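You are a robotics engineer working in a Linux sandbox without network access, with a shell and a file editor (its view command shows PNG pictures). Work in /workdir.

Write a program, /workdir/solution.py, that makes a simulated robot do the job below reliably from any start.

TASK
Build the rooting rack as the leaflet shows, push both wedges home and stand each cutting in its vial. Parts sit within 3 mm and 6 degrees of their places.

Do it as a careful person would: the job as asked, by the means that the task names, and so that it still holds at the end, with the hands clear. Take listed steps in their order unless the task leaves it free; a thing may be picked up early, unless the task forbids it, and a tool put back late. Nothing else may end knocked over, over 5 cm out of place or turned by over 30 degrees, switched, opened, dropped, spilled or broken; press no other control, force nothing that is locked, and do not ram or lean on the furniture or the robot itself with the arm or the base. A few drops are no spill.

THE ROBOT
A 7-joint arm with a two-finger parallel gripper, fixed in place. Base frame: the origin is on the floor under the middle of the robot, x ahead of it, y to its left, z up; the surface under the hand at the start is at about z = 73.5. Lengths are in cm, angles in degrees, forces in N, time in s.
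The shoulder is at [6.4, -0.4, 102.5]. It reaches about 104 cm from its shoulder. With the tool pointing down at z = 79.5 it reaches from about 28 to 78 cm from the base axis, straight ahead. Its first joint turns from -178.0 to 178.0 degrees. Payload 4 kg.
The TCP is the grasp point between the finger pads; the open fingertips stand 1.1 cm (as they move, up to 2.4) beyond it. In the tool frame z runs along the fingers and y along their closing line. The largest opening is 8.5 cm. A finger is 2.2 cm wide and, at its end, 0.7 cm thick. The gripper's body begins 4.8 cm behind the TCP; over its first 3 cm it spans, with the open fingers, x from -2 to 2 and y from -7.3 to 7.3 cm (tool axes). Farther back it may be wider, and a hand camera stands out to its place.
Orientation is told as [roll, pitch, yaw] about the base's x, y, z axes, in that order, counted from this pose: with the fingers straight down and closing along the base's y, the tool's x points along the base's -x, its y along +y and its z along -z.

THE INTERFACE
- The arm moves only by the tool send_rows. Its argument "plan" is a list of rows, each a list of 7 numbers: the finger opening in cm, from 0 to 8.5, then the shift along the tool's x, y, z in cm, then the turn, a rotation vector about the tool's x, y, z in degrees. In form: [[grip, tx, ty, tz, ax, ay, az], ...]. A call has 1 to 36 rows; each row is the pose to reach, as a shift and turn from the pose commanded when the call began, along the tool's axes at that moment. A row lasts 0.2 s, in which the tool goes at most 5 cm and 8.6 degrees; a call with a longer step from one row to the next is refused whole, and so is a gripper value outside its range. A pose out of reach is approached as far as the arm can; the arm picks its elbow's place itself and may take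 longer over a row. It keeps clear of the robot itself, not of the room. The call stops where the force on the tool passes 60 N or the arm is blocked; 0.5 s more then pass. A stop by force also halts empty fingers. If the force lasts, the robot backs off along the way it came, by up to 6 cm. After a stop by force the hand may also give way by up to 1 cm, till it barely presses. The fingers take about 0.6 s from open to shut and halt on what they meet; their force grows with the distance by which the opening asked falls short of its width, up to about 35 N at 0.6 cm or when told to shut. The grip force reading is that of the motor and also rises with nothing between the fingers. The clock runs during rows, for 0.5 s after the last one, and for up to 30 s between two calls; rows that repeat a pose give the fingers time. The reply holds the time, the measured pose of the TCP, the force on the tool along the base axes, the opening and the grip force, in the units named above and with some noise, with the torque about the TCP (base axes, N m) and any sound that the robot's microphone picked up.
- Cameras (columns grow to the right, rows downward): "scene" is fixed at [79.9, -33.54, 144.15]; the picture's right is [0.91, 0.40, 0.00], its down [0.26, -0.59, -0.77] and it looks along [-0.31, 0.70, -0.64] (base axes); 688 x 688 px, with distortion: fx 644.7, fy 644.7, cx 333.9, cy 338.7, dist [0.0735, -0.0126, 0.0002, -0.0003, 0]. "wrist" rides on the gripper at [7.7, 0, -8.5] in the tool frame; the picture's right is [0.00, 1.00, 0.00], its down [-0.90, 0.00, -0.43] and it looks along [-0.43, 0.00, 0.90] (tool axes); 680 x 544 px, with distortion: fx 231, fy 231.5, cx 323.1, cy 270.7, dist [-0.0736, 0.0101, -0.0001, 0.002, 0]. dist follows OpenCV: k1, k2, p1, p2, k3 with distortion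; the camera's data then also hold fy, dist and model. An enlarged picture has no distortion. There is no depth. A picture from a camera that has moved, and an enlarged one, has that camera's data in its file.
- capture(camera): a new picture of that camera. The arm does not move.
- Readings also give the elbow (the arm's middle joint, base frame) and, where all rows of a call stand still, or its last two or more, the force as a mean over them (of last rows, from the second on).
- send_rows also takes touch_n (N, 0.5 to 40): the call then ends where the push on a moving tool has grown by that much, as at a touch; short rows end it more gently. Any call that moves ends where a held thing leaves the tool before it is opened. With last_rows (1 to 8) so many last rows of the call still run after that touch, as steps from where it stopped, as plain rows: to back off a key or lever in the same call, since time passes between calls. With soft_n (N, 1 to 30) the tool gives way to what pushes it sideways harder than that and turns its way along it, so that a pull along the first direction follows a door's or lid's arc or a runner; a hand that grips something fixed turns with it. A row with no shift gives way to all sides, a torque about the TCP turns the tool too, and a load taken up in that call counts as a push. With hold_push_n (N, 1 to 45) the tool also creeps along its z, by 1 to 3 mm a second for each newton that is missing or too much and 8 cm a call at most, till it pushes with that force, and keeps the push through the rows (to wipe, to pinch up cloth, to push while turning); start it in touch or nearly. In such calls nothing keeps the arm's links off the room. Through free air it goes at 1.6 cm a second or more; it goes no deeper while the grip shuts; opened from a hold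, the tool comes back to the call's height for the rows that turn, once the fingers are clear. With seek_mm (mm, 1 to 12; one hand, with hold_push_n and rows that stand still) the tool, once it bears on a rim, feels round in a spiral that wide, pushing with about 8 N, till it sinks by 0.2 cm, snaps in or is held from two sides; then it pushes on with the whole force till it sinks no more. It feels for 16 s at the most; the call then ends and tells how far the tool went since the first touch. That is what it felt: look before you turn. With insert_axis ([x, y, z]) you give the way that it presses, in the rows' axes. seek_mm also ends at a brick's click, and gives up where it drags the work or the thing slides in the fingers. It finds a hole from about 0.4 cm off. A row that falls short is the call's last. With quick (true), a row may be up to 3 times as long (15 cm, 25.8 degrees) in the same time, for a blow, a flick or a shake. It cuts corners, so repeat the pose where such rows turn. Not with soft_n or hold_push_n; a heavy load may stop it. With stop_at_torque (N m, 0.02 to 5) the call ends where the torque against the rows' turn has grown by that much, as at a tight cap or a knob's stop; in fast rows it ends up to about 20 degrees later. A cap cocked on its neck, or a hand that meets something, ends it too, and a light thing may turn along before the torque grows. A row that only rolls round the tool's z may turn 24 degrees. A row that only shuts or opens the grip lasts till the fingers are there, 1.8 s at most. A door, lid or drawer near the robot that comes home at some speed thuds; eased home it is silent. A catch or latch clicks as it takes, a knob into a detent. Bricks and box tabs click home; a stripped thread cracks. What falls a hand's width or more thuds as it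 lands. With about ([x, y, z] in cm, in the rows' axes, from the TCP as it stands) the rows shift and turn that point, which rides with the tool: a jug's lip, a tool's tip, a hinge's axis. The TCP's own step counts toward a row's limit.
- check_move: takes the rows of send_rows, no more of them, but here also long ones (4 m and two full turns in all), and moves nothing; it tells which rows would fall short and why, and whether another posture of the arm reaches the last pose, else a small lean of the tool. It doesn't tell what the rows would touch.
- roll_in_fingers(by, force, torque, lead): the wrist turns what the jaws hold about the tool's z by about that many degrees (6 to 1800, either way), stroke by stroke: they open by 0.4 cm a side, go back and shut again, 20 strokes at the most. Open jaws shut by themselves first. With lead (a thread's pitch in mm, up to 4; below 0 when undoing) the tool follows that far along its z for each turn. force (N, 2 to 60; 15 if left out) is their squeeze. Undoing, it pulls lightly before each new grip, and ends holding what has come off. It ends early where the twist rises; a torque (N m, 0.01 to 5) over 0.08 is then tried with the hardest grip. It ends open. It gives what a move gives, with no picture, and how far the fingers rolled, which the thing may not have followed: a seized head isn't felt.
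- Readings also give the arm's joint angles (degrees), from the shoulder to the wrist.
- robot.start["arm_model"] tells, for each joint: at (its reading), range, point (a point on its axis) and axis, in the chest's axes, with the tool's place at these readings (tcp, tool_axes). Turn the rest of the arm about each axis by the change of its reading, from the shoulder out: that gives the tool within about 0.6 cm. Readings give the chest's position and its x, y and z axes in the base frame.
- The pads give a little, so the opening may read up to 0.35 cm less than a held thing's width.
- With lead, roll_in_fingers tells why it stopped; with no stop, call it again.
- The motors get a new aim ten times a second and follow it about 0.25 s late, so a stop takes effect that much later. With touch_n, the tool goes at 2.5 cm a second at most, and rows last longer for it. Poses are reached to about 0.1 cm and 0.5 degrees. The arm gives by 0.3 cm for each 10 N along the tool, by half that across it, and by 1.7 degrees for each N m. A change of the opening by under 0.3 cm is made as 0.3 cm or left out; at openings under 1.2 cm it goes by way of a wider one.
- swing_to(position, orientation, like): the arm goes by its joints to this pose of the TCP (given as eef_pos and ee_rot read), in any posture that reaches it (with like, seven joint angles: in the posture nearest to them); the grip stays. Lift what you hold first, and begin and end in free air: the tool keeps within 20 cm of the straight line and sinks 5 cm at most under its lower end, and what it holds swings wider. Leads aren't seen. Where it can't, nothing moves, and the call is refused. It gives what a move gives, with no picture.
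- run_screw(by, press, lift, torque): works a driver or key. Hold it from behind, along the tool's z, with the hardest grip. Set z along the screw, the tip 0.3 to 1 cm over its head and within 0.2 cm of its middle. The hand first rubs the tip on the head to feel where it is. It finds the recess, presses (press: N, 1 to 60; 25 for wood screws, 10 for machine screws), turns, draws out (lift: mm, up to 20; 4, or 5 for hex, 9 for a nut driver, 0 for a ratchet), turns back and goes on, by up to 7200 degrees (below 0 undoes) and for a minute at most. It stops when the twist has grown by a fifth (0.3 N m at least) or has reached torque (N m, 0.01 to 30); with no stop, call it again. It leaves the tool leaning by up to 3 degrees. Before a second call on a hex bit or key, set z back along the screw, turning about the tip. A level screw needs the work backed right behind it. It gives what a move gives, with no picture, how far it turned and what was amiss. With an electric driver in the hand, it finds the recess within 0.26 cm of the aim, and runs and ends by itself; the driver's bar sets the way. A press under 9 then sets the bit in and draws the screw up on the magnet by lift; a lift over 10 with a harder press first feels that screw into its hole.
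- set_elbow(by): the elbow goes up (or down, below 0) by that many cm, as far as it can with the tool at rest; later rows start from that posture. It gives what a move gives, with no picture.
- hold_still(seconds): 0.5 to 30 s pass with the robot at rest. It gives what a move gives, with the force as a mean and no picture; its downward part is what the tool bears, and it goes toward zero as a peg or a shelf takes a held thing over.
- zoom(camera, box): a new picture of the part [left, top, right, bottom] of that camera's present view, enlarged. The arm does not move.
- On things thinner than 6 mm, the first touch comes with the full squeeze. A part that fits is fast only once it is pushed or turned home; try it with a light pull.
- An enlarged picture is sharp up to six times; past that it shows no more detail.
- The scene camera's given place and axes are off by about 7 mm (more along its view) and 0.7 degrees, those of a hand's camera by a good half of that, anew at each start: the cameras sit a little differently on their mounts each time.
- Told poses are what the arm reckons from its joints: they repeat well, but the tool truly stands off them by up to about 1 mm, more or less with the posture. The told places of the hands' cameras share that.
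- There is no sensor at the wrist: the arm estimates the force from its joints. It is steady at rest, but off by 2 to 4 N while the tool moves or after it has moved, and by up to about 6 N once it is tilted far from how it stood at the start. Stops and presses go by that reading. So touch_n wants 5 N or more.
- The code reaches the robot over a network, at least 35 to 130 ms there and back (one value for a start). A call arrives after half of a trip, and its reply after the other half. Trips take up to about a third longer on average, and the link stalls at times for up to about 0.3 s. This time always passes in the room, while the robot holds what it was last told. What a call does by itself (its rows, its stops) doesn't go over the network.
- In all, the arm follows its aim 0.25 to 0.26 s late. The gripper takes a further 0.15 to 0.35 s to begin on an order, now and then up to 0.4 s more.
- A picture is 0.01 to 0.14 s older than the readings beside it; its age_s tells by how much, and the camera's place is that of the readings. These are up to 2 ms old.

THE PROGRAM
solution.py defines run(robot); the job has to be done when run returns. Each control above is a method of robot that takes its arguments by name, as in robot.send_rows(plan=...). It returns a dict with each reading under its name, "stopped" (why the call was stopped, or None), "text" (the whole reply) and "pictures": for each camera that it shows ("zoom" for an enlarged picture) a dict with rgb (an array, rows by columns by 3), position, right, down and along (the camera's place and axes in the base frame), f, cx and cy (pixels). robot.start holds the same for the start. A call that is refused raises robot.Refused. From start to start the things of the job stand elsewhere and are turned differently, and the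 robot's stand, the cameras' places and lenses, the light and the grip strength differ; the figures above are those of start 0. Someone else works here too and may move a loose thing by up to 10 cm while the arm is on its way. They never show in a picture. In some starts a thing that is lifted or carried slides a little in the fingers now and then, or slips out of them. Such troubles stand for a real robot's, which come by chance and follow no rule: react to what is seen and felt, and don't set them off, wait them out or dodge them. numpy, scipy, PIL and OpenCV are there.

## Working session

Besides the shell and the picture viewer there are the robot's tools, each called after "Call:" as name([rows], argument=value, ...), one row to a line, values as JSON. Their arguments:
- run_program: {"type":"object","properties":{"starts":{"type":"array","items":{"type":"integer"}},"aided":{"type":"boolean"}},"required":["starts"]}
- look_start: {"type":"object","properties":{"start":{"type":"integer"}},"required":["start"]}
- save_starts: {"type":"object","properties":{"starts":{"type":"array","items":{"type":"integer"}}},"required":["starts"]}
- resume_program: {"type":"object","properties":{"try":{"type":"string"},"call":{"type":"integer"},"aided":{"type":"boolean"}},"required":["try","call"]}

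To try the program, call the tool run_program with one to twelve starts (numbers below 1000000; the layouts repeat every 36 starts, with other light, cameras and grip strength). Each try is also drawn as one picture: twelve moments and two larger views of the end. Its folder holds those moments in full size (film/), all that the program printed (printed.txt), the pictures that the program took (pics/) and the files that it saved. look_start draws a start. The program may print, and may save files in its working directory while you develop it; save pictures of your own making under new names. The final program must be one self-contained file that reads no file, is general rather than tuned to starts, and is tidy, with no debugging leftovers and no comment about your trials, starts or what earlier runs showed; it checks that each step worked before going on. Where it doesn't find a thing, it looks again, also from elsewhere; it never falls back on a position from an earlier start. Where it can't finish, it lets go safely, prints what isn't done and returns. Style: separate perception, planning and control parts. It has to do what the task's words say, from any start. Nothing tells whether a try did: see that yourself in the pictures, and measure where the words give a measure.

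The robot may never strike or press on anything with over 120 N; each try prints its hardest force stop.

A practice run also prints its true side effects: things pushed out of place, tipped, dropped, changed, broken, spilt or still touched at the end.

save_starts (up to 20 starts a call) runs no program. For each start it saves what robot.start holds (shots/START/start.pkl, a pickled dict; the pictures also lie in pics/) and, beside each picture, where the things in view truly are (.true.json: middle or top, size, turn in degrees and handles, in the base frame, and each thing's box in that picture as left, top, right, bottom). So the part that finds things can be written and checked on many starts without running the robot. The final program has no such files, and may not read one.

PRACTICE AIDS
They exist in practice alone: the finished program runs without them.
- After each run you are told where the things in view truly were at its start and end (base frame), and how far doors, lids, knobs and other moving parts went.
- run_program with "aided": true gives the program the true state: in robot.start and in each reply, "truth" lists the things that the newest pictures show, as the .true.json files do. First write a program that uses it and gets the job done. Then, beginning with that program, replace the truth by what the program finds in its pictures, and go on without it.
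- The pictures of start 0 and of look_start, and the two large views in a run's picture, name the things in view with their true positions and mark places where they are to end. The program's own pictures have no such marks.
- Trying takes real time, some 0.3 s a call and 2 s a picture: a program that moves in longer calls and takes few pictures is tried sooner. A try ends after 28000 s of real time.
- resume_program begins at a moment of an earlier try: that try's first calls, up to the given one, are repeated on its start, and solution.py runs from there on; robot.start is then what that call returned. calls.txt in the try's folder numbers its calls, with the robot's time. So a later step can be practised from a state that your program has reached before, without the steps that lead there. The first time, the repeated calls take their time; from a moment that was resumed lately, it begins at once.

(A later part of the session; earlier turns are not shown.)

```bash
cd /workdir && dev/lg 045_start0 858 1010 | grep -v "fit confirm\|fit check" | cut -c1-140 | head -130
```

```text
#858 PLAN green cutting ('green cutting', ([-3.01, -8.42, 1.6 ]), '>', ([-3.2, 0. , 11.8]), True, (2.9), 38, 60, (4.8))
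#859 send_ n2 t1277 [-1.03 -9.76 3.01] F [-1.1 -2.6 0.9] g 4.12 0.1 
#860 send_ n5 t1278 [-0.81 -9.74 15.06] F [-0.5 -2.2 1.4] g 4.12 0.1 
#863 send_ n5 {'touch_n': 8.0} t1283 [-0.99 -9.78 5.5 ] F [-1. -1.6 2.5] g 4.12 0.0 
#866 send_ n2 {'touch_n': 8.0} t1285 [-0.94 -9.76 2.99] F [-0.6 -0.6 2.2] g 4.12 0.0 
#867 send_ n2 t1286 [-0.96 -9.76 3. ] F [-0.6 -0.8 2. ] g 2.92 0.1 
#868 send_ n2 t1287 [-0.96 -9.76 3. ] F [-0.7 -0.8 2. ] g 2.92 0.0 
#869 send_ n2 t1288 [-0.96 -9.76 3. ] F [-0.6 -0.8 2. ] g 3.52 0.0 
#870 send_ n2 t1289 [-0.96 -9.76 3. ] F [-0.6 -0.9 2. ] g 2.84 0.7 
#871 send_ n2 t1291 [-0.96 -9.76 3.02] F [-0.6 -0.8 2.5] g 2.64 1.8 
#872 send_ n4 t1292 [-1.01 -9.75 4.48] F [-1.9 -2.2 0.1] g 2.64 2.9 
#873 send_ n4 t1294 [-1. -9.81 15.71] F [-1. -0.6 1.1] g 2.64 2.0 
#874 swing n0 t1296 [ 11.72 -11.25 26.87] F [-0.8 -2.1 0.2] g 2.64 1.8 
#875 swing n0 t1301 [-2.78 -1.61 19.91] F [ 0.4 -1.3 3.8] g 2.64 2.0 
#879 held CUTTING [876, 877, 879] [ 0.01 0.01 0.02 -0.01 0.18 -0.01] s0.63 at [-3.22 0.06 17.63]
#880 send_ n1 {'touch_n': 8.0} t1302 [-2.79 -1.67 19.87] F [-0.1 -1.6 3.6] g 2.64 2.0 
#884 held CUTTING [881, 882, 884] [-0.08 0.05 -0.08 -0.01 0.09 -0.01] s0.56 at [-3.16 -0.09 17.56]
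#885 send_ n2 t1305 [-2.8 -1.57 19.17] F [ 0.1 -2.2 3.5] g 2.64 2.6 
#886 send_ n27 {'touch_n': 6} t1311 [-2.87 -1.55 14.16] F [-1.6 -2.1 5. ] g 2.64 2.5 
#890 held CUTTING [887, 888, 890] [ 0.05 -0.02 0.04 0. 0. 0. ] s0.67 at [-3.26 0.07 11.87]
#891 send_ n2 t1313 [-2.82 -1.55 14.03] F [-0.3 -2.5 4. ] g 4.12 0.1 
#892 send_ n3 t1314 [-2.15 -4.13 15.51] F [-0.4 -2.4 2.9] g 4.12 0.1 
#896 fit fit CUTTING [893, 894, 896] [ 0.06 -0.06 0.02 0.06 0.07 0. ] s0.55 at [-3.27 0.05 11.82]
#896 fit fit CUTTING [893, 894, 896] [ 0.09 -0.12 -0.01 -0.02 -0.08 0. ] s0.75 at [-3.32 0.09 11.79]
#896 SEATED green cutting [0.15 0.08]
#897 send_ n1 t1315 [-2.17 -4.11 15.5 ] F [-0.4 -2.4 2.9] g 4.12 0.2 
#897 PLAN red cutting ('red cutting', ([ 37.14, -23.29, 1.62]), '>', ([ 3.2, 0. , 11.8]), True, (2.9), 21, 80, (11.3))
#898 send_ n2 t1317 [-2.17 -4.11 15.51] F [-0.4 -2.4 2.9] g 4.12 0.0 
#899 send_ n4 t1319 [-2.15 -4.13 22.57] F [-0.1 -2.3 1.9] g 4.12 0.1 
#900 swing n0 t1323 [33.58 -8.53 25.66] F [ 0.1 -1.7 0.9] g 4.12 0.0 
#901 send_ n19 t1327 [ 37.7 -21.55 15.02] F [-1.8 -0.2 -0.9] g 4.12 0.0 
#904 send_ n5 {'touch_n': 8.0} t1332 [ 37.76 -21.59 5.49] F [-0.6 -0.1 0.8] g 4.12 0.0 
#907 send_ n2 {'touch_n': 8.0} t1334 [ 37.76 -21.62 3.02] F [-1.3 -1. -0.4] g 4.12 0.0 
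#908 send_ n2 t1335 [ 37.74 -21.61 3.01] F [-1.3 -0.7 0. ] g 2.92 0.2 
#909 send_ n2 t1336 [ 37.74 -21.61 3.02] F [-1.2 -0.6 0. ] g 2.92 0.0 
#910 send_ n2 t1337 [ 37.74 -21.61 3.02] F [-1.2 -0.6 0.1] g 3.52 0.0 
#911 send_ n2 t1338 [ 37.74 -21.61 3.02] F [-1.2 -0.5 0. ] g 2.84 0.7 
#912 send_ n2 t1340 [ 37.74 -21.6 3.07] F [-1.2 -0.6 0. ] g 2.64 0.0 stopped in row 2: the held thing left the tool; the commanded pose is 
#913 send_ n2 t1341 [ 37.74 -21.6 3.07] F [-1.2 -0.6 -0.1] g 3.56 0.1 
#914 send_ n2 t1342 [ 37.74 -21.6 3.07] F [-1.3 -0.7 -0.1] g 2.76 0.0 
#915 send_ n2 t1344 [ 37.73 -21.58 3.09] F [-1.4 -0.7 0.4] g 2.52 2.0 
#916 send_ n3 t1345 [ 37.73 -21.62 4.53] F [-0.9 -0.5 -1.4] g 2.52 1.2 
#917 send_ n4 t1346 [ 37.75 -21.58 15.74] F [-0.6 -1.2 -1.3] g 2.52 2.0 
#918 send_ n4 t1348 [ 34.7 -24.75 26.69] F [ 0.4 1.1 -0.9] g 2.52 1.9 
#919 swing n0 t1356 [ 4.65 -0.84 19.19] F [ 0.5 -1.3 2.6] g 2.52 1.4 
#923 held CUTTING [920, 921, 923] [ 0.01 0.02 0. -0. 0.05 0. ] s0.77 at [ 3.25 -0. 17.61]
#924 send_ n1 {'touch_n': 8.0} t1357 [ 4.66 -0.84 19.18] F [ 0.5 -1.3 2.7] g 2.52 2.1 
#928 held CUTTING [925, 926, 928] [-0. -0.05 -0.01 0. 0. 0. ] s0.77 at [ 3.23 -0.06 17.6 ]
#929 send_ n2 t1359 [ 4.56 -0.75 18.51] F [-0.2 -1.6 4.2] g 2.52 1.0 
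#930 send_ n27 {'touch_n': 6} t1365 [ 4.64 -0.76 13.4 ] F [ 0.2 -0.5 7.5] g 2.52 2.0 
#934 held CUTTING [931, 932, 934] [-0.01 -0.01 -0.02 -0. 0.04 0. ] s0.79 at [ 3.23 0.01 11.81]
#935 send_ n2 t1367 [ 4.65 -0.8 13.28] F [0.5 1.3 5.5] g 4.08 0.1 
#936 send_ n4 t1368 [ 7.2 -2.3 13.79] F [ 0.4 -0.9 3.6] g 4.08 0.0 
#940 fit fit CUTTING [937, 938, 940] [-0.04 0. -0. -0.01 -0.06 -0. ] s0.41 at [ 3.22 0.03 11.8 ]
#940 fit fit CUTTING [937, 938, 940] [-0.07 -0.13 -0.11 0.19 -1.26 -0. ] s0.49 at [ 3.12 0.13 11.69]
#940 SEATED red cutting [0.22 1.28]
#941 send_ n1 t1369 [ 7.15 -2.29 16.68] F [ 1. -2.1 3.7] g 4.08 0.2 
#941 PLAN yellow cutting ('yellow cutting', ([39.73, -8.18, 1.61]), '>', ([ 9.6, 0. , 11.8]), True, (2.9), 28, 70, (5.9))
#942 send_ n2 t1371 [ 7.16 -2.29 16.68] F [ 0.5 -1.9 3.6] g 4.08 0.0 
#943 swing n0 t1375 [15.84 -4.94 21.94] F [-2.5 -1.1 2.4] g 4.08 0.0 
#944 swing n0 t1378 [ 39.04 -10.28 15.02] F [-1.6 -3.1 1.2] g 4.08 0.0 
#947 send_ n5 {'touch_n': 8.0} t1382 [ 39.08 -10.31 5.66] F [ 0.8 -2.2 1.8] g 4.08 0.1 
#950 send_ n2 {'touch_n': 8.0} t1384 [ 39.12 -10.43 3.18] F [ 0.6 -2.3 3.6] g 4.08 0.1 
#951 send_ n2 t1385 [ 39.12 -10.41 3.19] F [ 1.1 -2.3 3.3] g 2.88 0.1 
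#952 send_ n2 t1387 [ 39.13 -10.41 3.11] F [ 1. -2.3 3.1] g 2.76 0.1 stopped in row 2: the held thing left the tool; the commanded pose is 
#953 send_ n2 t1388 [ 39.13 -10.41 3.11] F [ 1. -2.3 3.2] g 3.56 0.0 
#954 send_ n2 t1389 [ 39.13 -10.41 3.11] F [ 0.9 -2.3 3.1] g 2.84 0.1 
#955 send_ n2 t1391 [ 39.14 -10.4 3.13] F [ 1.1 -2.2 3.5] g 2.6 1.5 
#956 send_ n4 t1392 [ 39.1 -10.38 4.61] F [ 0.1 -2. 0.7] g 2.6 1.3 
#957 send_ n4 t1393 [ 39.09 -10.42 15.83] F [-1.1 -2.3 0.2] g 2.6 0.8 
#958 swing n0 t1397 [ 21.43 -17.84 21.49] F [ 0.1 -0.8 0.6] g 2.6 0.9 
#959 swing n0 t1401 [10.54 -1.61 19.59] F [ 0.6 -2.5 4. ] g 2.6 1.3 
#963 held CUTTING [960, 961, 963] [ 0.07 0.02 0.03 -0. -0.05 -0. ] s0.70 at [ 9.6 -0.02 17.55]
#964 send_ n1 {'touch_n': 8.0} t1403 [10.54 -1.58 19.69] F [ 0.4 -2. 3.9] g 2.6 1.4 
#968 held CUTTING [965, 966, 968] [ 0.14 -0.07 -0.09 0.05 -1.76 -0.11] s0.76 at [ 9.7 -0.03 17.57]
#969 send_ n2 t1404 [10.41 -1.45 19.1 ] F [-0.3 -2. 4.9] g 2.6 1.0 
#970 send_ n27 {'touch_n': 6} t1406 [10.38 -1.43 18.57] F [ 0. -2.5 5.8] g 2.6 1.9 stopped in row 6: the held thing left the tool; the comma
#970 PRINT yellow cutting: it slipped out of the fingers
#971 send_ n2 t1407 [10.38 -1.44 18.55] F [ 0. -3.1 4.4] g 4.12 0.1 
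#972 send_ n4 t1408 [11.83 -3.85 19.7 ] F [ 0.6 -1.9 3.2] g 4.12 0.1 heard: thud
#973 send_ n1 t1409 [11.82 -3.83 19.65] F [ 0.8 -1.5 2.7] g 4.12 0.1 
#974 send_ n2 t1410 [11.81 -3.82 19.63] F [ 0.8 -1.4 2.7] g 8.52 0.1 
#975 swing n0 t1413 [-10.69 -9.39 30.14] F [0.1 1.3 1.8] g 8.52 0.2 
#976 swing n0 t1416 [-24.21 -6.95 23.01] F [-0.1 -2.7 0.6] g 8.52 0.2 
#978 swing n0 t1419 [ 5.78 -8.96 26.02] F [ 0.1 -2.6 0.9] g 8.52 0.0 
#979 send_ n1 t1420 [ 5.77 -8.93 24.05] F [-0.5 -0.9 0.1] g 8.52 0.1 
#981 send_ n17 t1424 [35.67 -7.2 20.82] F [-2.6 -2.2 -0.1] g 8.52 0.0 
#983 swing n0 t1429 [28.81 -5.95 21.01] F [-1.3 -1.1 0. ] g 8.52 0.1 
#985 swing n0 t1432 [-2.19 -5.97 25.05] F [-0.1 -1.3 1.9] g 8.52 0.1 
#986 send_ n1 t1432 [-2.22 -5.95 23.06] F [ 0.4 -1.6 1.1] g 8.52 0.0 
#988 swing n0 t1435 [-32.25 -5.94 23.02] F [-0.5 -2.2 1.8] g 8.52 0.0 
#990 swing n0 t1440 [-40.87 -7.42 22.8 ] F [-0.9 -2.1 -1. ] g 8.52 0.1 
#992 send_ n17 t1444 [-10.16 -8.99 24.03] F [-1.6 -1.5 -0.3] g 8.52 0.0 
#994 swing n0 t1446 [17.9 -8.93 25.02] F [-0.6 -1.8 0.7] g 8.52 0.0 
#995 send_ n1 t1447 [17.77 -8.98 22.98] F [-0.8 -1.1 0.7] g 8.52 0.0 
#996 found yellow cutting (([0.38, 6.55, 1.78]), ([ 0.65, 0.71, -0.27])) 0.59
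#996 fit near CUTTING [977, 980, 982, 984] [ 0.17 -0.26 -0.58 -1.44 -3.54 0. ] s0.08 at [40.1 -7.68 1.45]
#996 fit near CUTTING [977, 980, 982, 984] [-0.12 0.66 0.42 -5.85 4.36 0. ] s0.33 at [10.03 -0.51 12.22]
#996 PLAN yellow cutting None
#996 PRINT yellow cutting: no yellow cutting is to be had
#997 send_ n1 t1455 [17.77 -8.97 22.98] F [-0.8 -1.1 0.6] g 8.52 0.0 
#998 send_ n2 t1456 [17.77 -8.97 22.98] F [-0.7 -1.1 0.7] g 8.52 0.1 
#999 send_ n4 t1457 [ 20.16 -13.99 23.95] F [-1.6 -1.1 -0.1] g 8.52 0.0 
#1001 swing n0 t1460 [ -7.81 -13.97 25.02] F [ 1.1 -1.1 -0.8] g 8.52 0.1 
#1003 swing n0 t1462 [-38.81 -11.98 24.03] F [ 1.1 -1.8 -0.7] g 8.52 0.0 
#1005 swing n0 t1468 [-29.79 -10.96 24.05] F [-1.1 -1.4 0.4] g 8.52 0.1 
#1007 swing n0 t1470 [ 0.26 -11.01 23.95] F [-0.1 -1. 0.7] g 8.52 0.0 
#1009 swing n0 t1473 [ 31.2 -11. 21.95] F [-1.3 -0.6 1.3] g 8.52 0.1 
```

View /workdir/runs/045_start0/film.png

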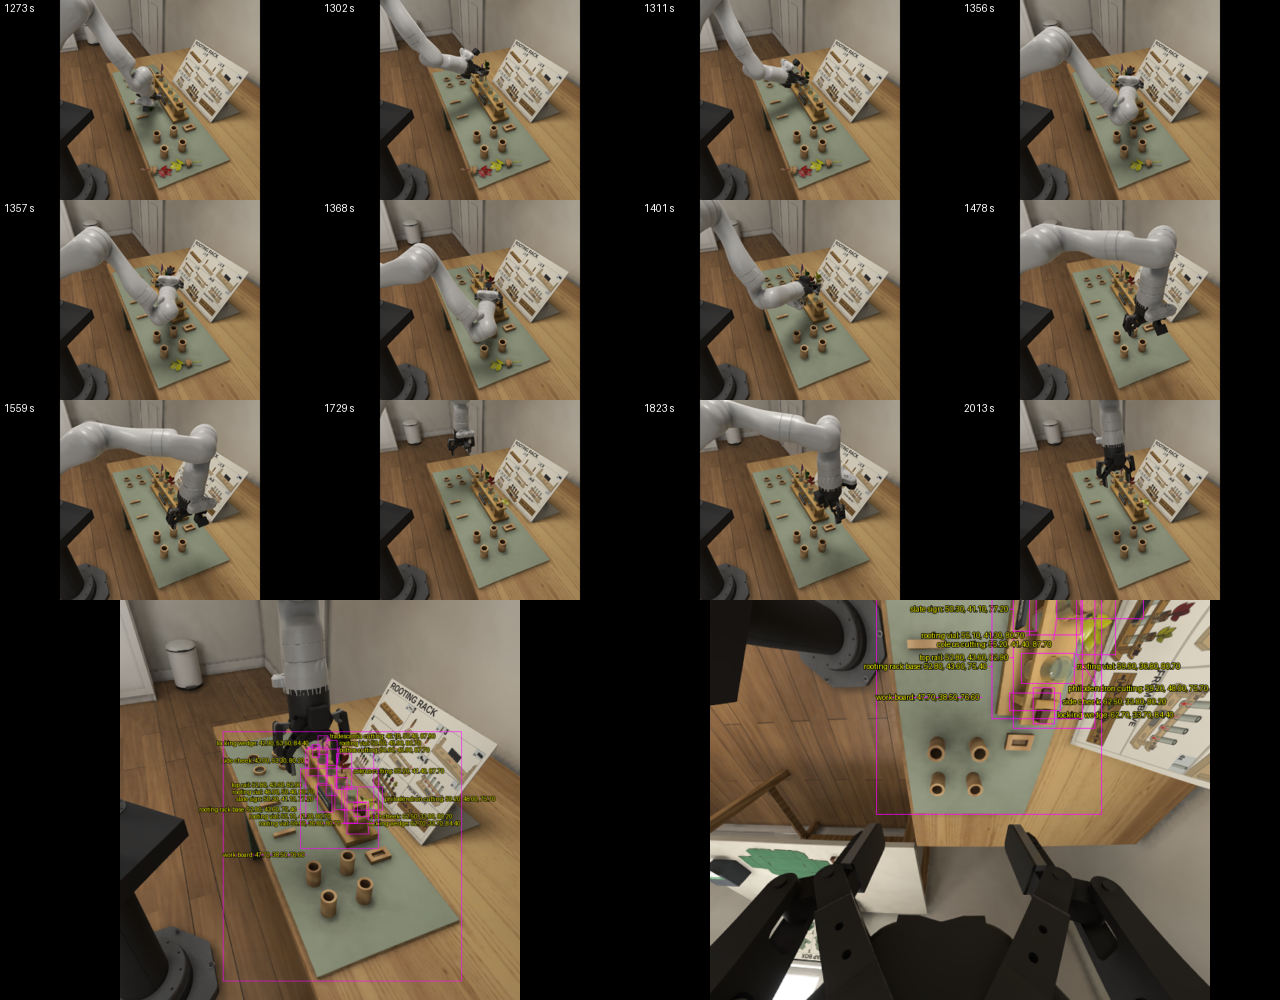

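```bash
cd /workdir && ls -t exp | head -14; for r in 041 042 043; do echo == $r; sed -n '/^def resume/,$p' runs/${r}_start0/solution.py | tail -n +5; cat runs/${r}_start0/printed.txt | cut -c1-220 | head -40; done
```

```text
v1.py
h.py
r.py
g.py
probe.py
e9.py
e8.py
e7.py
e6.py
e5.py
e4.py
e3.py
e2.py
e1.py
== 041

def main(robot):
    resume(robot, '/workdir/runs/031_start0/state858.pkl')
red cutting: the arm was stopped in row 2: the held thing left the tool; the commanded pose is now the measured one
red cutting: the red cutting is not where it was
red cutting: no red cutting is to be had
red cutting: no red cutting is to be had
red cutting: no red cutting is to be had
red cutting: no red cutting is to be had
red cutting: no red cutting is to be had
red cutting: no red cutting is to be had
red cutting: no red cutting is to be had
red cutting: no red cutting is to be had
red cutting: no red cutting is to be had
red cutting: no red cutting is to be had
red cutting: no red cutting is to be had
red cutting: no red cutting is to be had
red cutting: no red cutting is to be had
red cutting: no red cutting is to be had
Giving up: the red cutting could not be fitted.
Not done: red cutting, yellow cutting
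calls 1205 real 572 t 1873.6
== 042

def main(robot):
    R = robot._r; last = [R.start['t'], 0]
    def rows(gs, say=True, **k):
        r = R.send_rows(plan=[[g, 0, 0, 0, 0, 0, 0] if np.isscalar(g) else [g[0], 0, 0, g[1], 0, 0, 0] for g in gs], **k)
        s = f"[{r['t'] - last[0]:.1f} {r['grip_width']}/{r['grasp_force']}{'!' if r['stopped'] else ''}]"; last[:] = r['t'], r['grip_width']; return s
    class J: pass
    _S['job'] = J(); _S['job'].arm = Arm(R)
    for r in (0.14, 0.1):
        for k in range(12):
            rows([3.6]); out = [rows([3.0])]
            for step in range(2 if k < 9 else 3):
                w = last[1]; out += [rows([(w - 0.2, -0.1)] + [w - r] * 4)]
            _print(r, *out)
    rows([4.1])
0.14 [1.0 3.0/0.1] [1.5 2.76/0.9] [2.3 2.56/18.4]
0.14 [1.1 3.04/0.2] [1.6 2.76/0.1] [1.5 2.52/1.3]
0.14 [1.3 3.0/0.1] [1.6 2.68/0.1] [2.0 2.6/0.2]
0.14 [0.9 3.0/0.0] [1.5 3.0/0.1] [1.6 3.0/0.0]
0.14 [1.2 3.0/0.0] [1.5 3.0/0.1] [1.6 3.0/0.1]
0.14 [1.2 3.0/0.0] [1.8 3.0/0.0] [1.5 3.0/0.0]
0.14 [1.1 2.96/0.1] [1.5 2.68/0.1] [1.6 2.44/1.8]
0.14 [1.0 3.04/0.1] [1.5 2.72/0.0] [1.6 2.48/1.0]
0.14 [1.1 2.96/0.1] [1.6 2.68/0.2] [1.5 2.68/0.0]
0.14 [1.1 2.96/0.2] [1.5 2.68/0.1] [1.6 2.68/0.0] [1.5 2.68/0.0]
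0.14 [1.1 2.96/0.0] [1.6 2.68/0.0] [1.5 2.68/0.0] [1.5 2.68/0.0]
0.14 [0.9 2.96/0.0] [1.6 2.68/0.1] [1.5 2.68/0.1] [1.6 2.68/0.2]
0.1 [1.0 2.96/0.1] [2.0 2.96/0.0] [2.3 2.96/0.0]
0.1 [1.1 2.96/0.0] [2.1 2.96/0.1] [2.0 2.96/0.0]
0.1 [1.1 2.96/0.1] [2.1 2.96/0.1] [2.0 2.96/0.1]
0.1 [1.2 2.96/0.2] [2.0 2.96/0.1] [2.1 2.96/0.0]
0.1 [1.2 2.96/0.0] [2.0 2.96/0.0] [2.0 2.96/0.0]
0.1 [1.1 2.96/0.0] [2.1 2.96/0.0] [2.0 2.96/0.0]
0.1 [1.1 2.96/0.1] [2.1 2.96/0.1] [2.2 2.96/0.0]
0.1 [1.3 2.96/0.0] [2.1 2.96/0.0] [2.0 2.96/0.0]
0.1 [1.1 2.96/0.0] [2.3 2.96/0.0] [2.2 2.96/0.1]
0.1 [1.1 2.96/0.1] [2.1 2.96/0.1] [2.4 2.96/0.0] [2.1 2.96/0.1]
0.1 [1.0 2.96/0.1] [2.0 2.96/0.0] [2.1 2.96/0.1] [2.3 2.96/0.1]
0.1 [0.9 2.96/0.1] [2.1 2.96/0.0] [2.0 2.96/0.0] [2.1 2.96/0.1]
calls 0 real 101 t 1275.1
== 043

def main(robot):
    R = robot._r; last = [R.start['t'], 0]
    def rows(gs, say=True, **k):
        r = R.send_rows(plan=[[g, 0, 0, 0, 0, 0, 0] if np.isscalar(g) else [g[0], 0, 0, g[1], 0, 0, 0] for g in gs], **k)
        s = f"{r['t'] - last[0]:.1f}:{r['grip_width']}/{r['grasp_force']}{'!' if r['stopped'] else ''}"; last[:] = r['t'], r['grip_width']; return s
    class J: pass
    _S['job'] = J(); _S['job'].arm = Arm(R)
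    for pre in (3.0, 2.95, 2.9):
        out = []
        for k in range(24):
            rows([3.6]); rows([pre]); w = last[1]
            out += [f"[{w} {rows([w - 0.2] * 2)}]"]
        _print(pre, *out)
    rows([4.1])
3.0 [3.0 1.4:2.76/1.2] [3.04 1.4:2.8/1.3] [2.96 0.9:2.72/2.0] [3.04 1.0:2.76/0.8] [2.96 1.5:2.72/1.4] [3.0 1.4:2.76/1.1] [3.04 0.9:2.8/1.3] [2.96 1.6:2.72/1.3] [3.0 1.4:2.76/0.9] [3.04 1.5:2.8/1.5] [2.96 1.0:2.72/1.7] [3
2.95 [2.92 1.4:2.68/2.1] [2.96 1.0:2.72/2.0] [2.92 0.9:2.68/1.9] [2.96 1.4:2.72/1.0] [2.92 1.0:2.68/2.5] [3.0 1.0:3.0/0.0] [3.0 1.0:3.0/0.1] [3.0 0.9:3.0/0.0] [3.0 0.9:3.0/0.1] [2.96 1.5:2.72/1.0] [2.92 1.5:2.68/1.3] [2.
2.9 [2.88 1.1:2.68/2.3] [2.96 1.4:2.72/1.4] [2.88 1.5:2.68/1.9] [2.96 1.4:2.72/1.0] [2.88 1.5:2.68/2.8] [2.96 1.0:2.72/2.2] [2.92 0.9:2.68/2.2] [2.88 1.3:2.64/2.2] [2.96 0.9:2.96/0.1] [2.96 1.0:2.96/0.1] [2.96 0.9:2.96/0
calls 0 real 298 t 1275.1
```

```bash
cd /workdir && cat runs/043_start0/printed.txt | sed 's/ [0-9.]*:/>/g'; for r in 036 037 038 039 040; do echo == $r; sed -n '/^def main(robot):$/,$p' runs/${r}_start0/solution.py | tail -n 9 | cut -c1-200; cat runs/${r}_start0/printed.txt | sed 's/\[[0-9.]* /[/g' | cut -c1-200 | head -14; done
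```

```text
3.0 [3.0>2.76/1.2] [3.04>2.8/1.3] [2.96>2.72/2.0] [3.04>2.76/0.8] [2.96>2.72/1.4] [3.0>2.76/1.1] [3.04>2.8/1.3] [2.96>2.72/1.3] [3.0>2.76/0.9] [3.04>2.8/1.5] [2.96>2.72/1.7] [3.04>2.76/0.7] [2.96>2.72/1.0] [3.0>2.76/1.4] [3.04>2.76/1.2] [2.96>2.72/0.9] [3.0>2.76/1.2] [3.04>2.76/0.8] [2.96>2.72/1.2] [3.0>2.76/1.5] [3.04>2.8/1.2] [2.96>2.72/1.5] [3.0>2.76/1.6] [2.96>2.72/1.8]
2.95 [2.92>2.68/2.1] [2.96>2.72/2.0] [2.92>2.68/1.9] [2.96>2.72/1.0] [2.92>2.68/2.5] [3.0>3.0/0.0] [3.0>3.0/0.1] [3.0>3.0/0.0] [3.0>3.0/0.1] [2.96>2.72/1.0] [2.92>2.68/1.3] [2.96>2.72/1.4] [2.92>2.68/2.3] [2.96>2.72/1.8] [2.92>2.68/2.8] [2.96>2.76/1.5] [2.92>2.68/1.2] [2.96>2.72/2.1] [2.92>2.68/1.5] [2.96>2.72/1.9] [2.92>2.68/2.0] [2.96>2.72/1.3] [3.0>2.76/0.7] [2.92>2.72/1.6]
2.9 [2.88>2.68/2.3] [2.96>2.72/1.4] [2.88>2.68/1.9] [2.96>2.72/1.0] [2.88>2.68/2.8] [2.96>2.72/2.2] [2.92>2.68/2.2] [2.88>2.64/2.2] [2.96>2.96/0.1] [2.96>2.96/0.1] [2.96>2.96/0.1] [2.96>2.96/0.0] [2.96>2.96/0.1] [2.96>2.96/0.1] [2.96>2.96/0.0] [2.96>2.96/0.0] [2.96>2.96/0.1] [2.96>2.96/0.0] [2.96>2.96/0.0] [2.96>2.96/0.1] [2.96>2.96/0.1] [2.96>2.96/0.0] [2.96>2.96/0.0] [2.96>2.96/0.1]
calls 0 real 298 t 1275.1
== 036
        r = R.send_rows(plan=[[g, 0, 0, 0, 0, 0, 0] if np.isscalar(g) else g for g in gs], **k)
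        s = f"[{r['t'] - last[0]:.1f}s {r['grip_width']}/{r['grasp_force']}{'!' if r['stopped'] else ''}]"; last[0] = r['t']; return s
    class J: pass
    _S['job'] = J(); _S['job'].arm = Arm(R)
    for start, asked in ((3.15, 2.85), (3.1, 2.8), (3.0, 2.7), (4.1, 2.4), (4.1, 1.9)):
        out = []
        for n in (1, 2, 3, 4, 5, 6, 8, 12):
            rows([4.1, 4.1]); rows([start, start]); out.append(rows([asked] * n))
        _print(start, asked, *out)
3.15 2.85 [1.2s 2.84/0.9] [0.9s 2.88/0.9] [1.2s 2.88/0.7] [1.3s 2.88/0.5] [1.6s 2.88/0.1] [1.8s 2.88/0.2] [2.3s 2.88/0.1] [2.9s 2.92/0.0]
3.1 2.8 [1.3s 2.84/0.6] [1.0s 2.88/0.7] [1.1s 2.8/1.0] [1.3s 2.84/0.9] [1.6s 2.88/1.3] [1.7s 2.8/1.0] [2.1s 2.84/0.9] [3.0s 2.88/0.8]
3.0 2.7 [1.3s 2.64/2.8] [1.0s 2.4/21.5] [1.1s 2.72/0.5] [1.3s 2.72/0.8] [1.6s 2.76/1.0] [1.8s 2.76/0.3] [2.1s 2.68/1.3] [3.0s 2.72/0.5]
4.1 2.4 [2.0s 2.44/0.0!] [1.4s 2.48/1.3] [1.5s 2.4/0.9] [1.8s 2.44/1.1] [2.1s 2.48/1.0] [2.2s 2.4/1.6] [2.5s 2.44/0.9] [3.5s 2.48/0.6]
4.1 1.9 [1.8s 2.08/6.9] [2.4s 2.0/3.2!] [2.0s 1.96/4.5] [2.4s 2.04/5.1!] [2.2s 1.96/1.6!] [2.3s 1.92/2.1] [2.0s 2.52/2.3!] [1.9s 1.92/0.7!]
calls 0 real 218 t 1275.1
== 037
        s = f"[{r['t'] - last[0]:.1f}s {r['grip_width']}/{r['grasp_force']}{'!' if r['stopped'] else ''}]"; last[0] = r['t']; return s
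    class J: pass
    _S['job'] = J(); _S['job'].arm = Arm(R)
    rows([[4.1, 0, 0, -3, 0, 0, 0], [4.1, 0, 0, -6, 0, 0, 0]])
    for start, asked in ((4.1, 2.4), (3.0, 2.7), (8.5, 2.4), (3.0, 2.85), (3.0, 2.92)):
        out = []
        for plan in ([asked], [asked] * 2, [asked] * 2, [asked] * 3, [[asked, 0, 0, 1, 0, 0, 0]], [[asked, 0, 0, -1, 0, 0, 0]], [start, asked], [start, [asked, 0, 0, 1, 0, 0, 0]], [start, [asked, 0, 0
            rows([5, 5]); rows([start] * 3); out.append(rows(plan))
        _print(start, asked, *out)
4.1 2.4 [1.2s 2.4/0.0] [1.3s 2.4/0.0] [1.3s 2.4/0.0] [1.6s 2.4/0.1] [1.2s 2.4/0.0] [1.2s 2.4/0.1] [1.4s 2.4/0.0] [1.5s 2.4/0.0] [1.4s 2.4/0.2]
3.0 2.7 [1.2s 2.72/0.0] [1.5s 2.72/0.1] [1.5s 2.72/0.0] [1.1s 2.72/0.0] [1.3s 2.72/0.1] [1.2s 2.72/0.0] [1.4s 2.72/0.0] [1.5s 2.72/0.1] [1.5s 2.72/0.1]
8.5 2.4 [1.3s 2.4/0.0] [1.6s 2.36/0.1] [1.6s 2.36/0.2] [1.7s 2.36/0.0] [1.3s 2.44/0.0] [1.3s 2.36/0.0] [1.5s 2.44/0.0] [1.6s 2.36/0.0] [1.5s 2.4/0.1]
3.0 2.85 [0.7s 3.0/0.1] [0.9s 3.0/0.1] [1.0s 3.0/0.0] [1.2s 3.0/0.0] [0.7s 3.0/0.1] [0.7s 3.0/0.0] [1.0s 3.0/0.1] [0.9s 3.0/0.0] [0.9s 3.0/0.0]
3.0 2.92 [0.8s 3.0/0.0] [0.9s 3.0/0.2] [0.9s 3.0/0.0] [1.2s 3.0/0.1] [0.7s 3.0/0.0] [0.7s 3.0/0.1] [0.9s 3.0/0.1] [1.0s 3.0/0.1] [0.9s 3.0/0.0]
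calls 0 real 97 t 1275.1
== 038
        r = R.send_rows(plan=[[g, 0, 0, 0, 0, 0, 0] if np.isscalar(g) else g for g in gs], **k)
        s = f"[{r['t'] - last[0]:.1f}s {r['grip_width']}/{r['grasp_force']}{'!' if r['stopped'] else ''}]"; last[0] = r['t']; return s
    for start, asked in ((3.2, 2.8), (3.2, 2.75), (3.2, 2.7), (3.0, 2.7), (3.2, 2.6), (3.2, 2.5), (4.1, 2.5), (3.2, 2.3), (4.1, 2.0)):
        out = []
        for n in (1, 2):
            rows([4.1, 4.1]); rows([start, start]); out.append(rows([asked] * n)); out.append(rows([asked])); out.append(rows([asked] * 8)); out.append('|')
        _print(start, asked, *out)
    rows([4.1, 4.1])
    _print(*[str(a) + rows([a] * 4) for a in (2.0, 2.3, 2.6, 2.3, 2.6, 2.75, 2.9)])
3.2 2.8 [0.9s 2.8/0.0] [0.8s 2.8/0.0] [2.1s 2.8/0.1] | [1.2s 2.8/0.1] [0.7s 2.8/0.0] [2.1s 2.8/0.0] |
3.2 2.75 [1.2s 2.72/0.1] [0.7s 2.72/0.7] [2.2s 2.72/0.4] | [1.4s 2.72/0.1] [0.7s 2.72/0.0] [2.2s 2.72/0.1] |
3.2 2.7 [1.0s 2.72/0.1] [0.7s 2.72/0.0] [2.2s 2.72/0.2] | [1.6s 2.72/0.2] [0.7s 2.72/0.0] [2.2s 2.72/0.0] |
3.0 2.7 [1.2s 2.72/0.0] [0.7s 2.72/0.1] [2.2s 2.72/0.0] | [0.9s 2.72/0.0] [0.8s 2.72/0.1] [2.1s 2.72/0.0] |
3.2 2.6 [1.1s 2.72/17.1] [0.8s 2.72/21.0] [2.1s 2.72/20.1] | [1.3s 2.72/5.0] [0.8s 2.72/5.3] [2.1s 2.72/4.8] |
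3.2 2.5 [1.0s 2.72/16.7] [0.7s 2.72/16.5] [2.1s 2.72/16.5] | [1.6s 2.72/16.9] [0.7s 2.72/17.5] [2.2s 2.72/17.4] |
4.1 2.5 [1.3s 2.72/16.8] [0.7s 2.72/17.7] [2.2s 2.72/16.7] | [1.3s 2.72/16.9] [1.3s 2.72/20.8] [2.1s 2.72/20.8] |
3.2 2.3 [1.2s 2.72/20.7] [0.7s 2.72/19.7] [2.1s 2.72/20.4] | [1.2s 2.72/20.3] [0.7s 2.72/20.3] [2.2s 2.72/21.1] |
4.1 2.0 [1.7s 2.72/34.0] [0.8s 2.72/35.0] [2.1s 2.72/34.3] | [2.0s 2.72/34.3] [0.8s 2.72/34.1] [2.1s 2.72/33.9] |
2.0[1.7s 2.72/33.5] 2.3[1.3s 2.72/21.6] 2.6[1.4s 2.72/4.6] 2.3[1.7s 2.72/19.3] 2.6[1.4s 2.72/4.8] 2.75[1.8s 2.8/0.0] 2.9[1.4s 2.8/0.0]
calls 862 real 215 t 1284.8
== 039
    rows([(4.1, -3), (4.1, -6)])
    for asked in (2.84, 2.82, 2.8, 2.78, 2.75, 3.16, 3.2):
        rows([4.1]); _print(rows([3.0] * 3), asked, rows([asked]), rows([asked] * 5))
    rows([4.1]); rows([3.0] * 3)
    _print(*[f"{a}{rows([a] * 3)}" for a in (2.9, 2.8, 2.7, 2.6, 2.5, 2.4, 2.3)])
    for d in (0.1, 0.3, 1.0):
        rows([4.1]); a = rows([(2.3, -d), (2.44, 0), (2.44, -d), (2.44, 0), (2.44, -d), (2.44, 0)]); b = rows([2.44] * 4)
        rows([4.1]); _print(d, a, b, rows([(2.3, -d), (3.0, 0), (2.3, -d), (3.0, 0), (2.3, -d), (3.0, 0)]))
    rows([4.1]); _print('ramp', rows(list(np.arange(3.0, 2.39, -0.05))), rows([2.4] * 3))
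[1.5s 3.0/0.0] 2.84 [0.8s 3.0/0.1] [1.7s 3.0/0.1]
[1.5s 3.0/0.1] 2.82 [1.3s 2.72/0.0] [1.5s 2.72/0.0]
[1.6s 3.0/0.1] 2.8 [1.2s 2.72/0.0] [1.6s 2.72/0.0]
[1.5s 3.0/0.1] 2.78 [1.3s 2.72/0.1] [1.5s 2.72/0.1]
[1.5s 3.0/0.1] 2.75 [1.3s 2.72/0.1] [1.7s 2.72/0.1]
[1.8s 3.0/0.0] 3.16 [0.7s 3.0/0.1] [1.6s 3.0/0.1]
[1.6s 3.0/0.0] 3.2 [1.2s 3.32/0.1] [1.5s 3.32/0.1]
2.9[1.2s 3.0/0.1] 2.8[1.1s 2.72/0.2] 2.7[1.1s 2.72/0.1] 2.6[1.2s 2.72/0.1] 2.5[1.1s 2.4/0.1] 2.4[1.2s 2.4/0.1] 2.3[1.1s 2.4/0.0]
0.1 [1.7s 2.4/0.2] [1.3s 2.4/0.0] [2.2s 2.96/0.0]
0.3 [1.7s 2.48/0.1] [1.4s 2.48/0.0] [1.7s 2.96/0.1]
1.0 [1.7s 2.44/0.2] [1.4s 2.44/0.0] [2.3s 2.96/0.1]
ramp [3.8s 2.36/0.1] [1.2s 2.36/0.1]
calls 0 real 41 t 1275.1
== 040
        s = f"[{r['t'] - last[0]:.1f}s {r['grip_width']}/{r['grasp_force']}{'!' if r['stopped'] else ''}]"; last[:] = r['t'], r['grip_width']; return s
    class J: pass
    _S['job'] = J(); _S['job'].arm = Arm(R)
    for k in range(10):
        rows([4.1]); out = [rows([3.0])]
        for step in range(2 if k < 5 else 3):
            a = round(last[1] - 0.21, 2); out += [a, rows([a]), rows([a])]
        _print(*out, rows([a] * 6))
    rows([4.1])
[1.2s 3.0/0.2] 2.79 [1.2s 2.76/0.9] [0.8s 2.76/1.0] 2.55 [1.1s 2.56/3.2] [0.8s 2.56/3.0] [1.7s 2.56/3.2]
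[1.2s 3.04/0.1] 2.83 [1.2s 2.76/1.0] [0.8s 2.76/1.0] 2.55 [1.1s 2.56/3.5] [0.8s 2.56/2.9] [1.7s 2.56/2.9]
[1.2s 3.04/0.1] 2.83 [1.2s 2.8/1.3] [0.8s 2.8/1.3] 2.59 [1.1s 2.6/2.6] [0.8s 2.6/2.6] [1.7s 2.6/2.8]
[1.0s 2.96/0.0] 2.75 [1.2s 2.72/2.1] [0.8s 2.72/1.3] 2.51 [1.3s 2.52/4.2] [0.8s 2.52/3.9] [1.7s 2.56/4.0]
[1.1s 3.0/0.1] 2.79 [1.3s 2.76/1.1] [0.7s 2.76/0.9] 2.55 [0.9s 2.56/3.6] [0.8s 2.56/3.0] [1.7s 2.56/3.4]
[1.1s 3.04/0.0] 2.83 [1.3s 2.8/1.2] [0.7s 2.8/1.3] 2.59 [1.0s 2.6/3.2] [0.7s 2.6/2.8] 2.39 [1.9s 2.4/0.2!] [0.7s 2.4/0.9] [1.8s 2.4/0.7]
[1.3s 3.0/0.0] 2.79 [1.2s 2.72/0.0] [0.7s 2.72/0.2] 2.51 [1.3s 2.44/0.8] [0.7s 2.44/1.1] 2.23 [1.0s 2.24/3.9] [0.7s 2.24/3.0] [1.8s 2.24/3.6]
[1.1s 3.0/0.0] 2.79 [1.3s 2.72/0.1] [0.7s 2.72/0.1] 2.51 [1.3s 2.44/0.4] [0.7s 2.44/1.2] 2.23 [1.2s 2.24/3.6] [0.7s 2.24/2.4] [1.7s 2.24/3.1]
[1.1s 3.04/0.0] 2.83 [1.3s 2.72/0.1] [0.7s 2.72/0.0] 2.51 [1.3s 2.44/0.8] [0.7s 2.44/1.2] 2.23 [1.2s 2.24/3.6] [0.7s 2.24/2.9] [1.7s 2.24/2.9]
[1.1s 3.04/0.0] 2.83 [1.3s 2.72/0.1] [0.7s 2.72/0.1] 2.51 [1.2s 2.44/0.5] [0.8s 2.44/0.7] 2.23 [1.1s 2.24/2.6] [0.8s 2.24/2.0] [1.7s 2.24/2.4]
calls 0 real 159 t 1275.1
```

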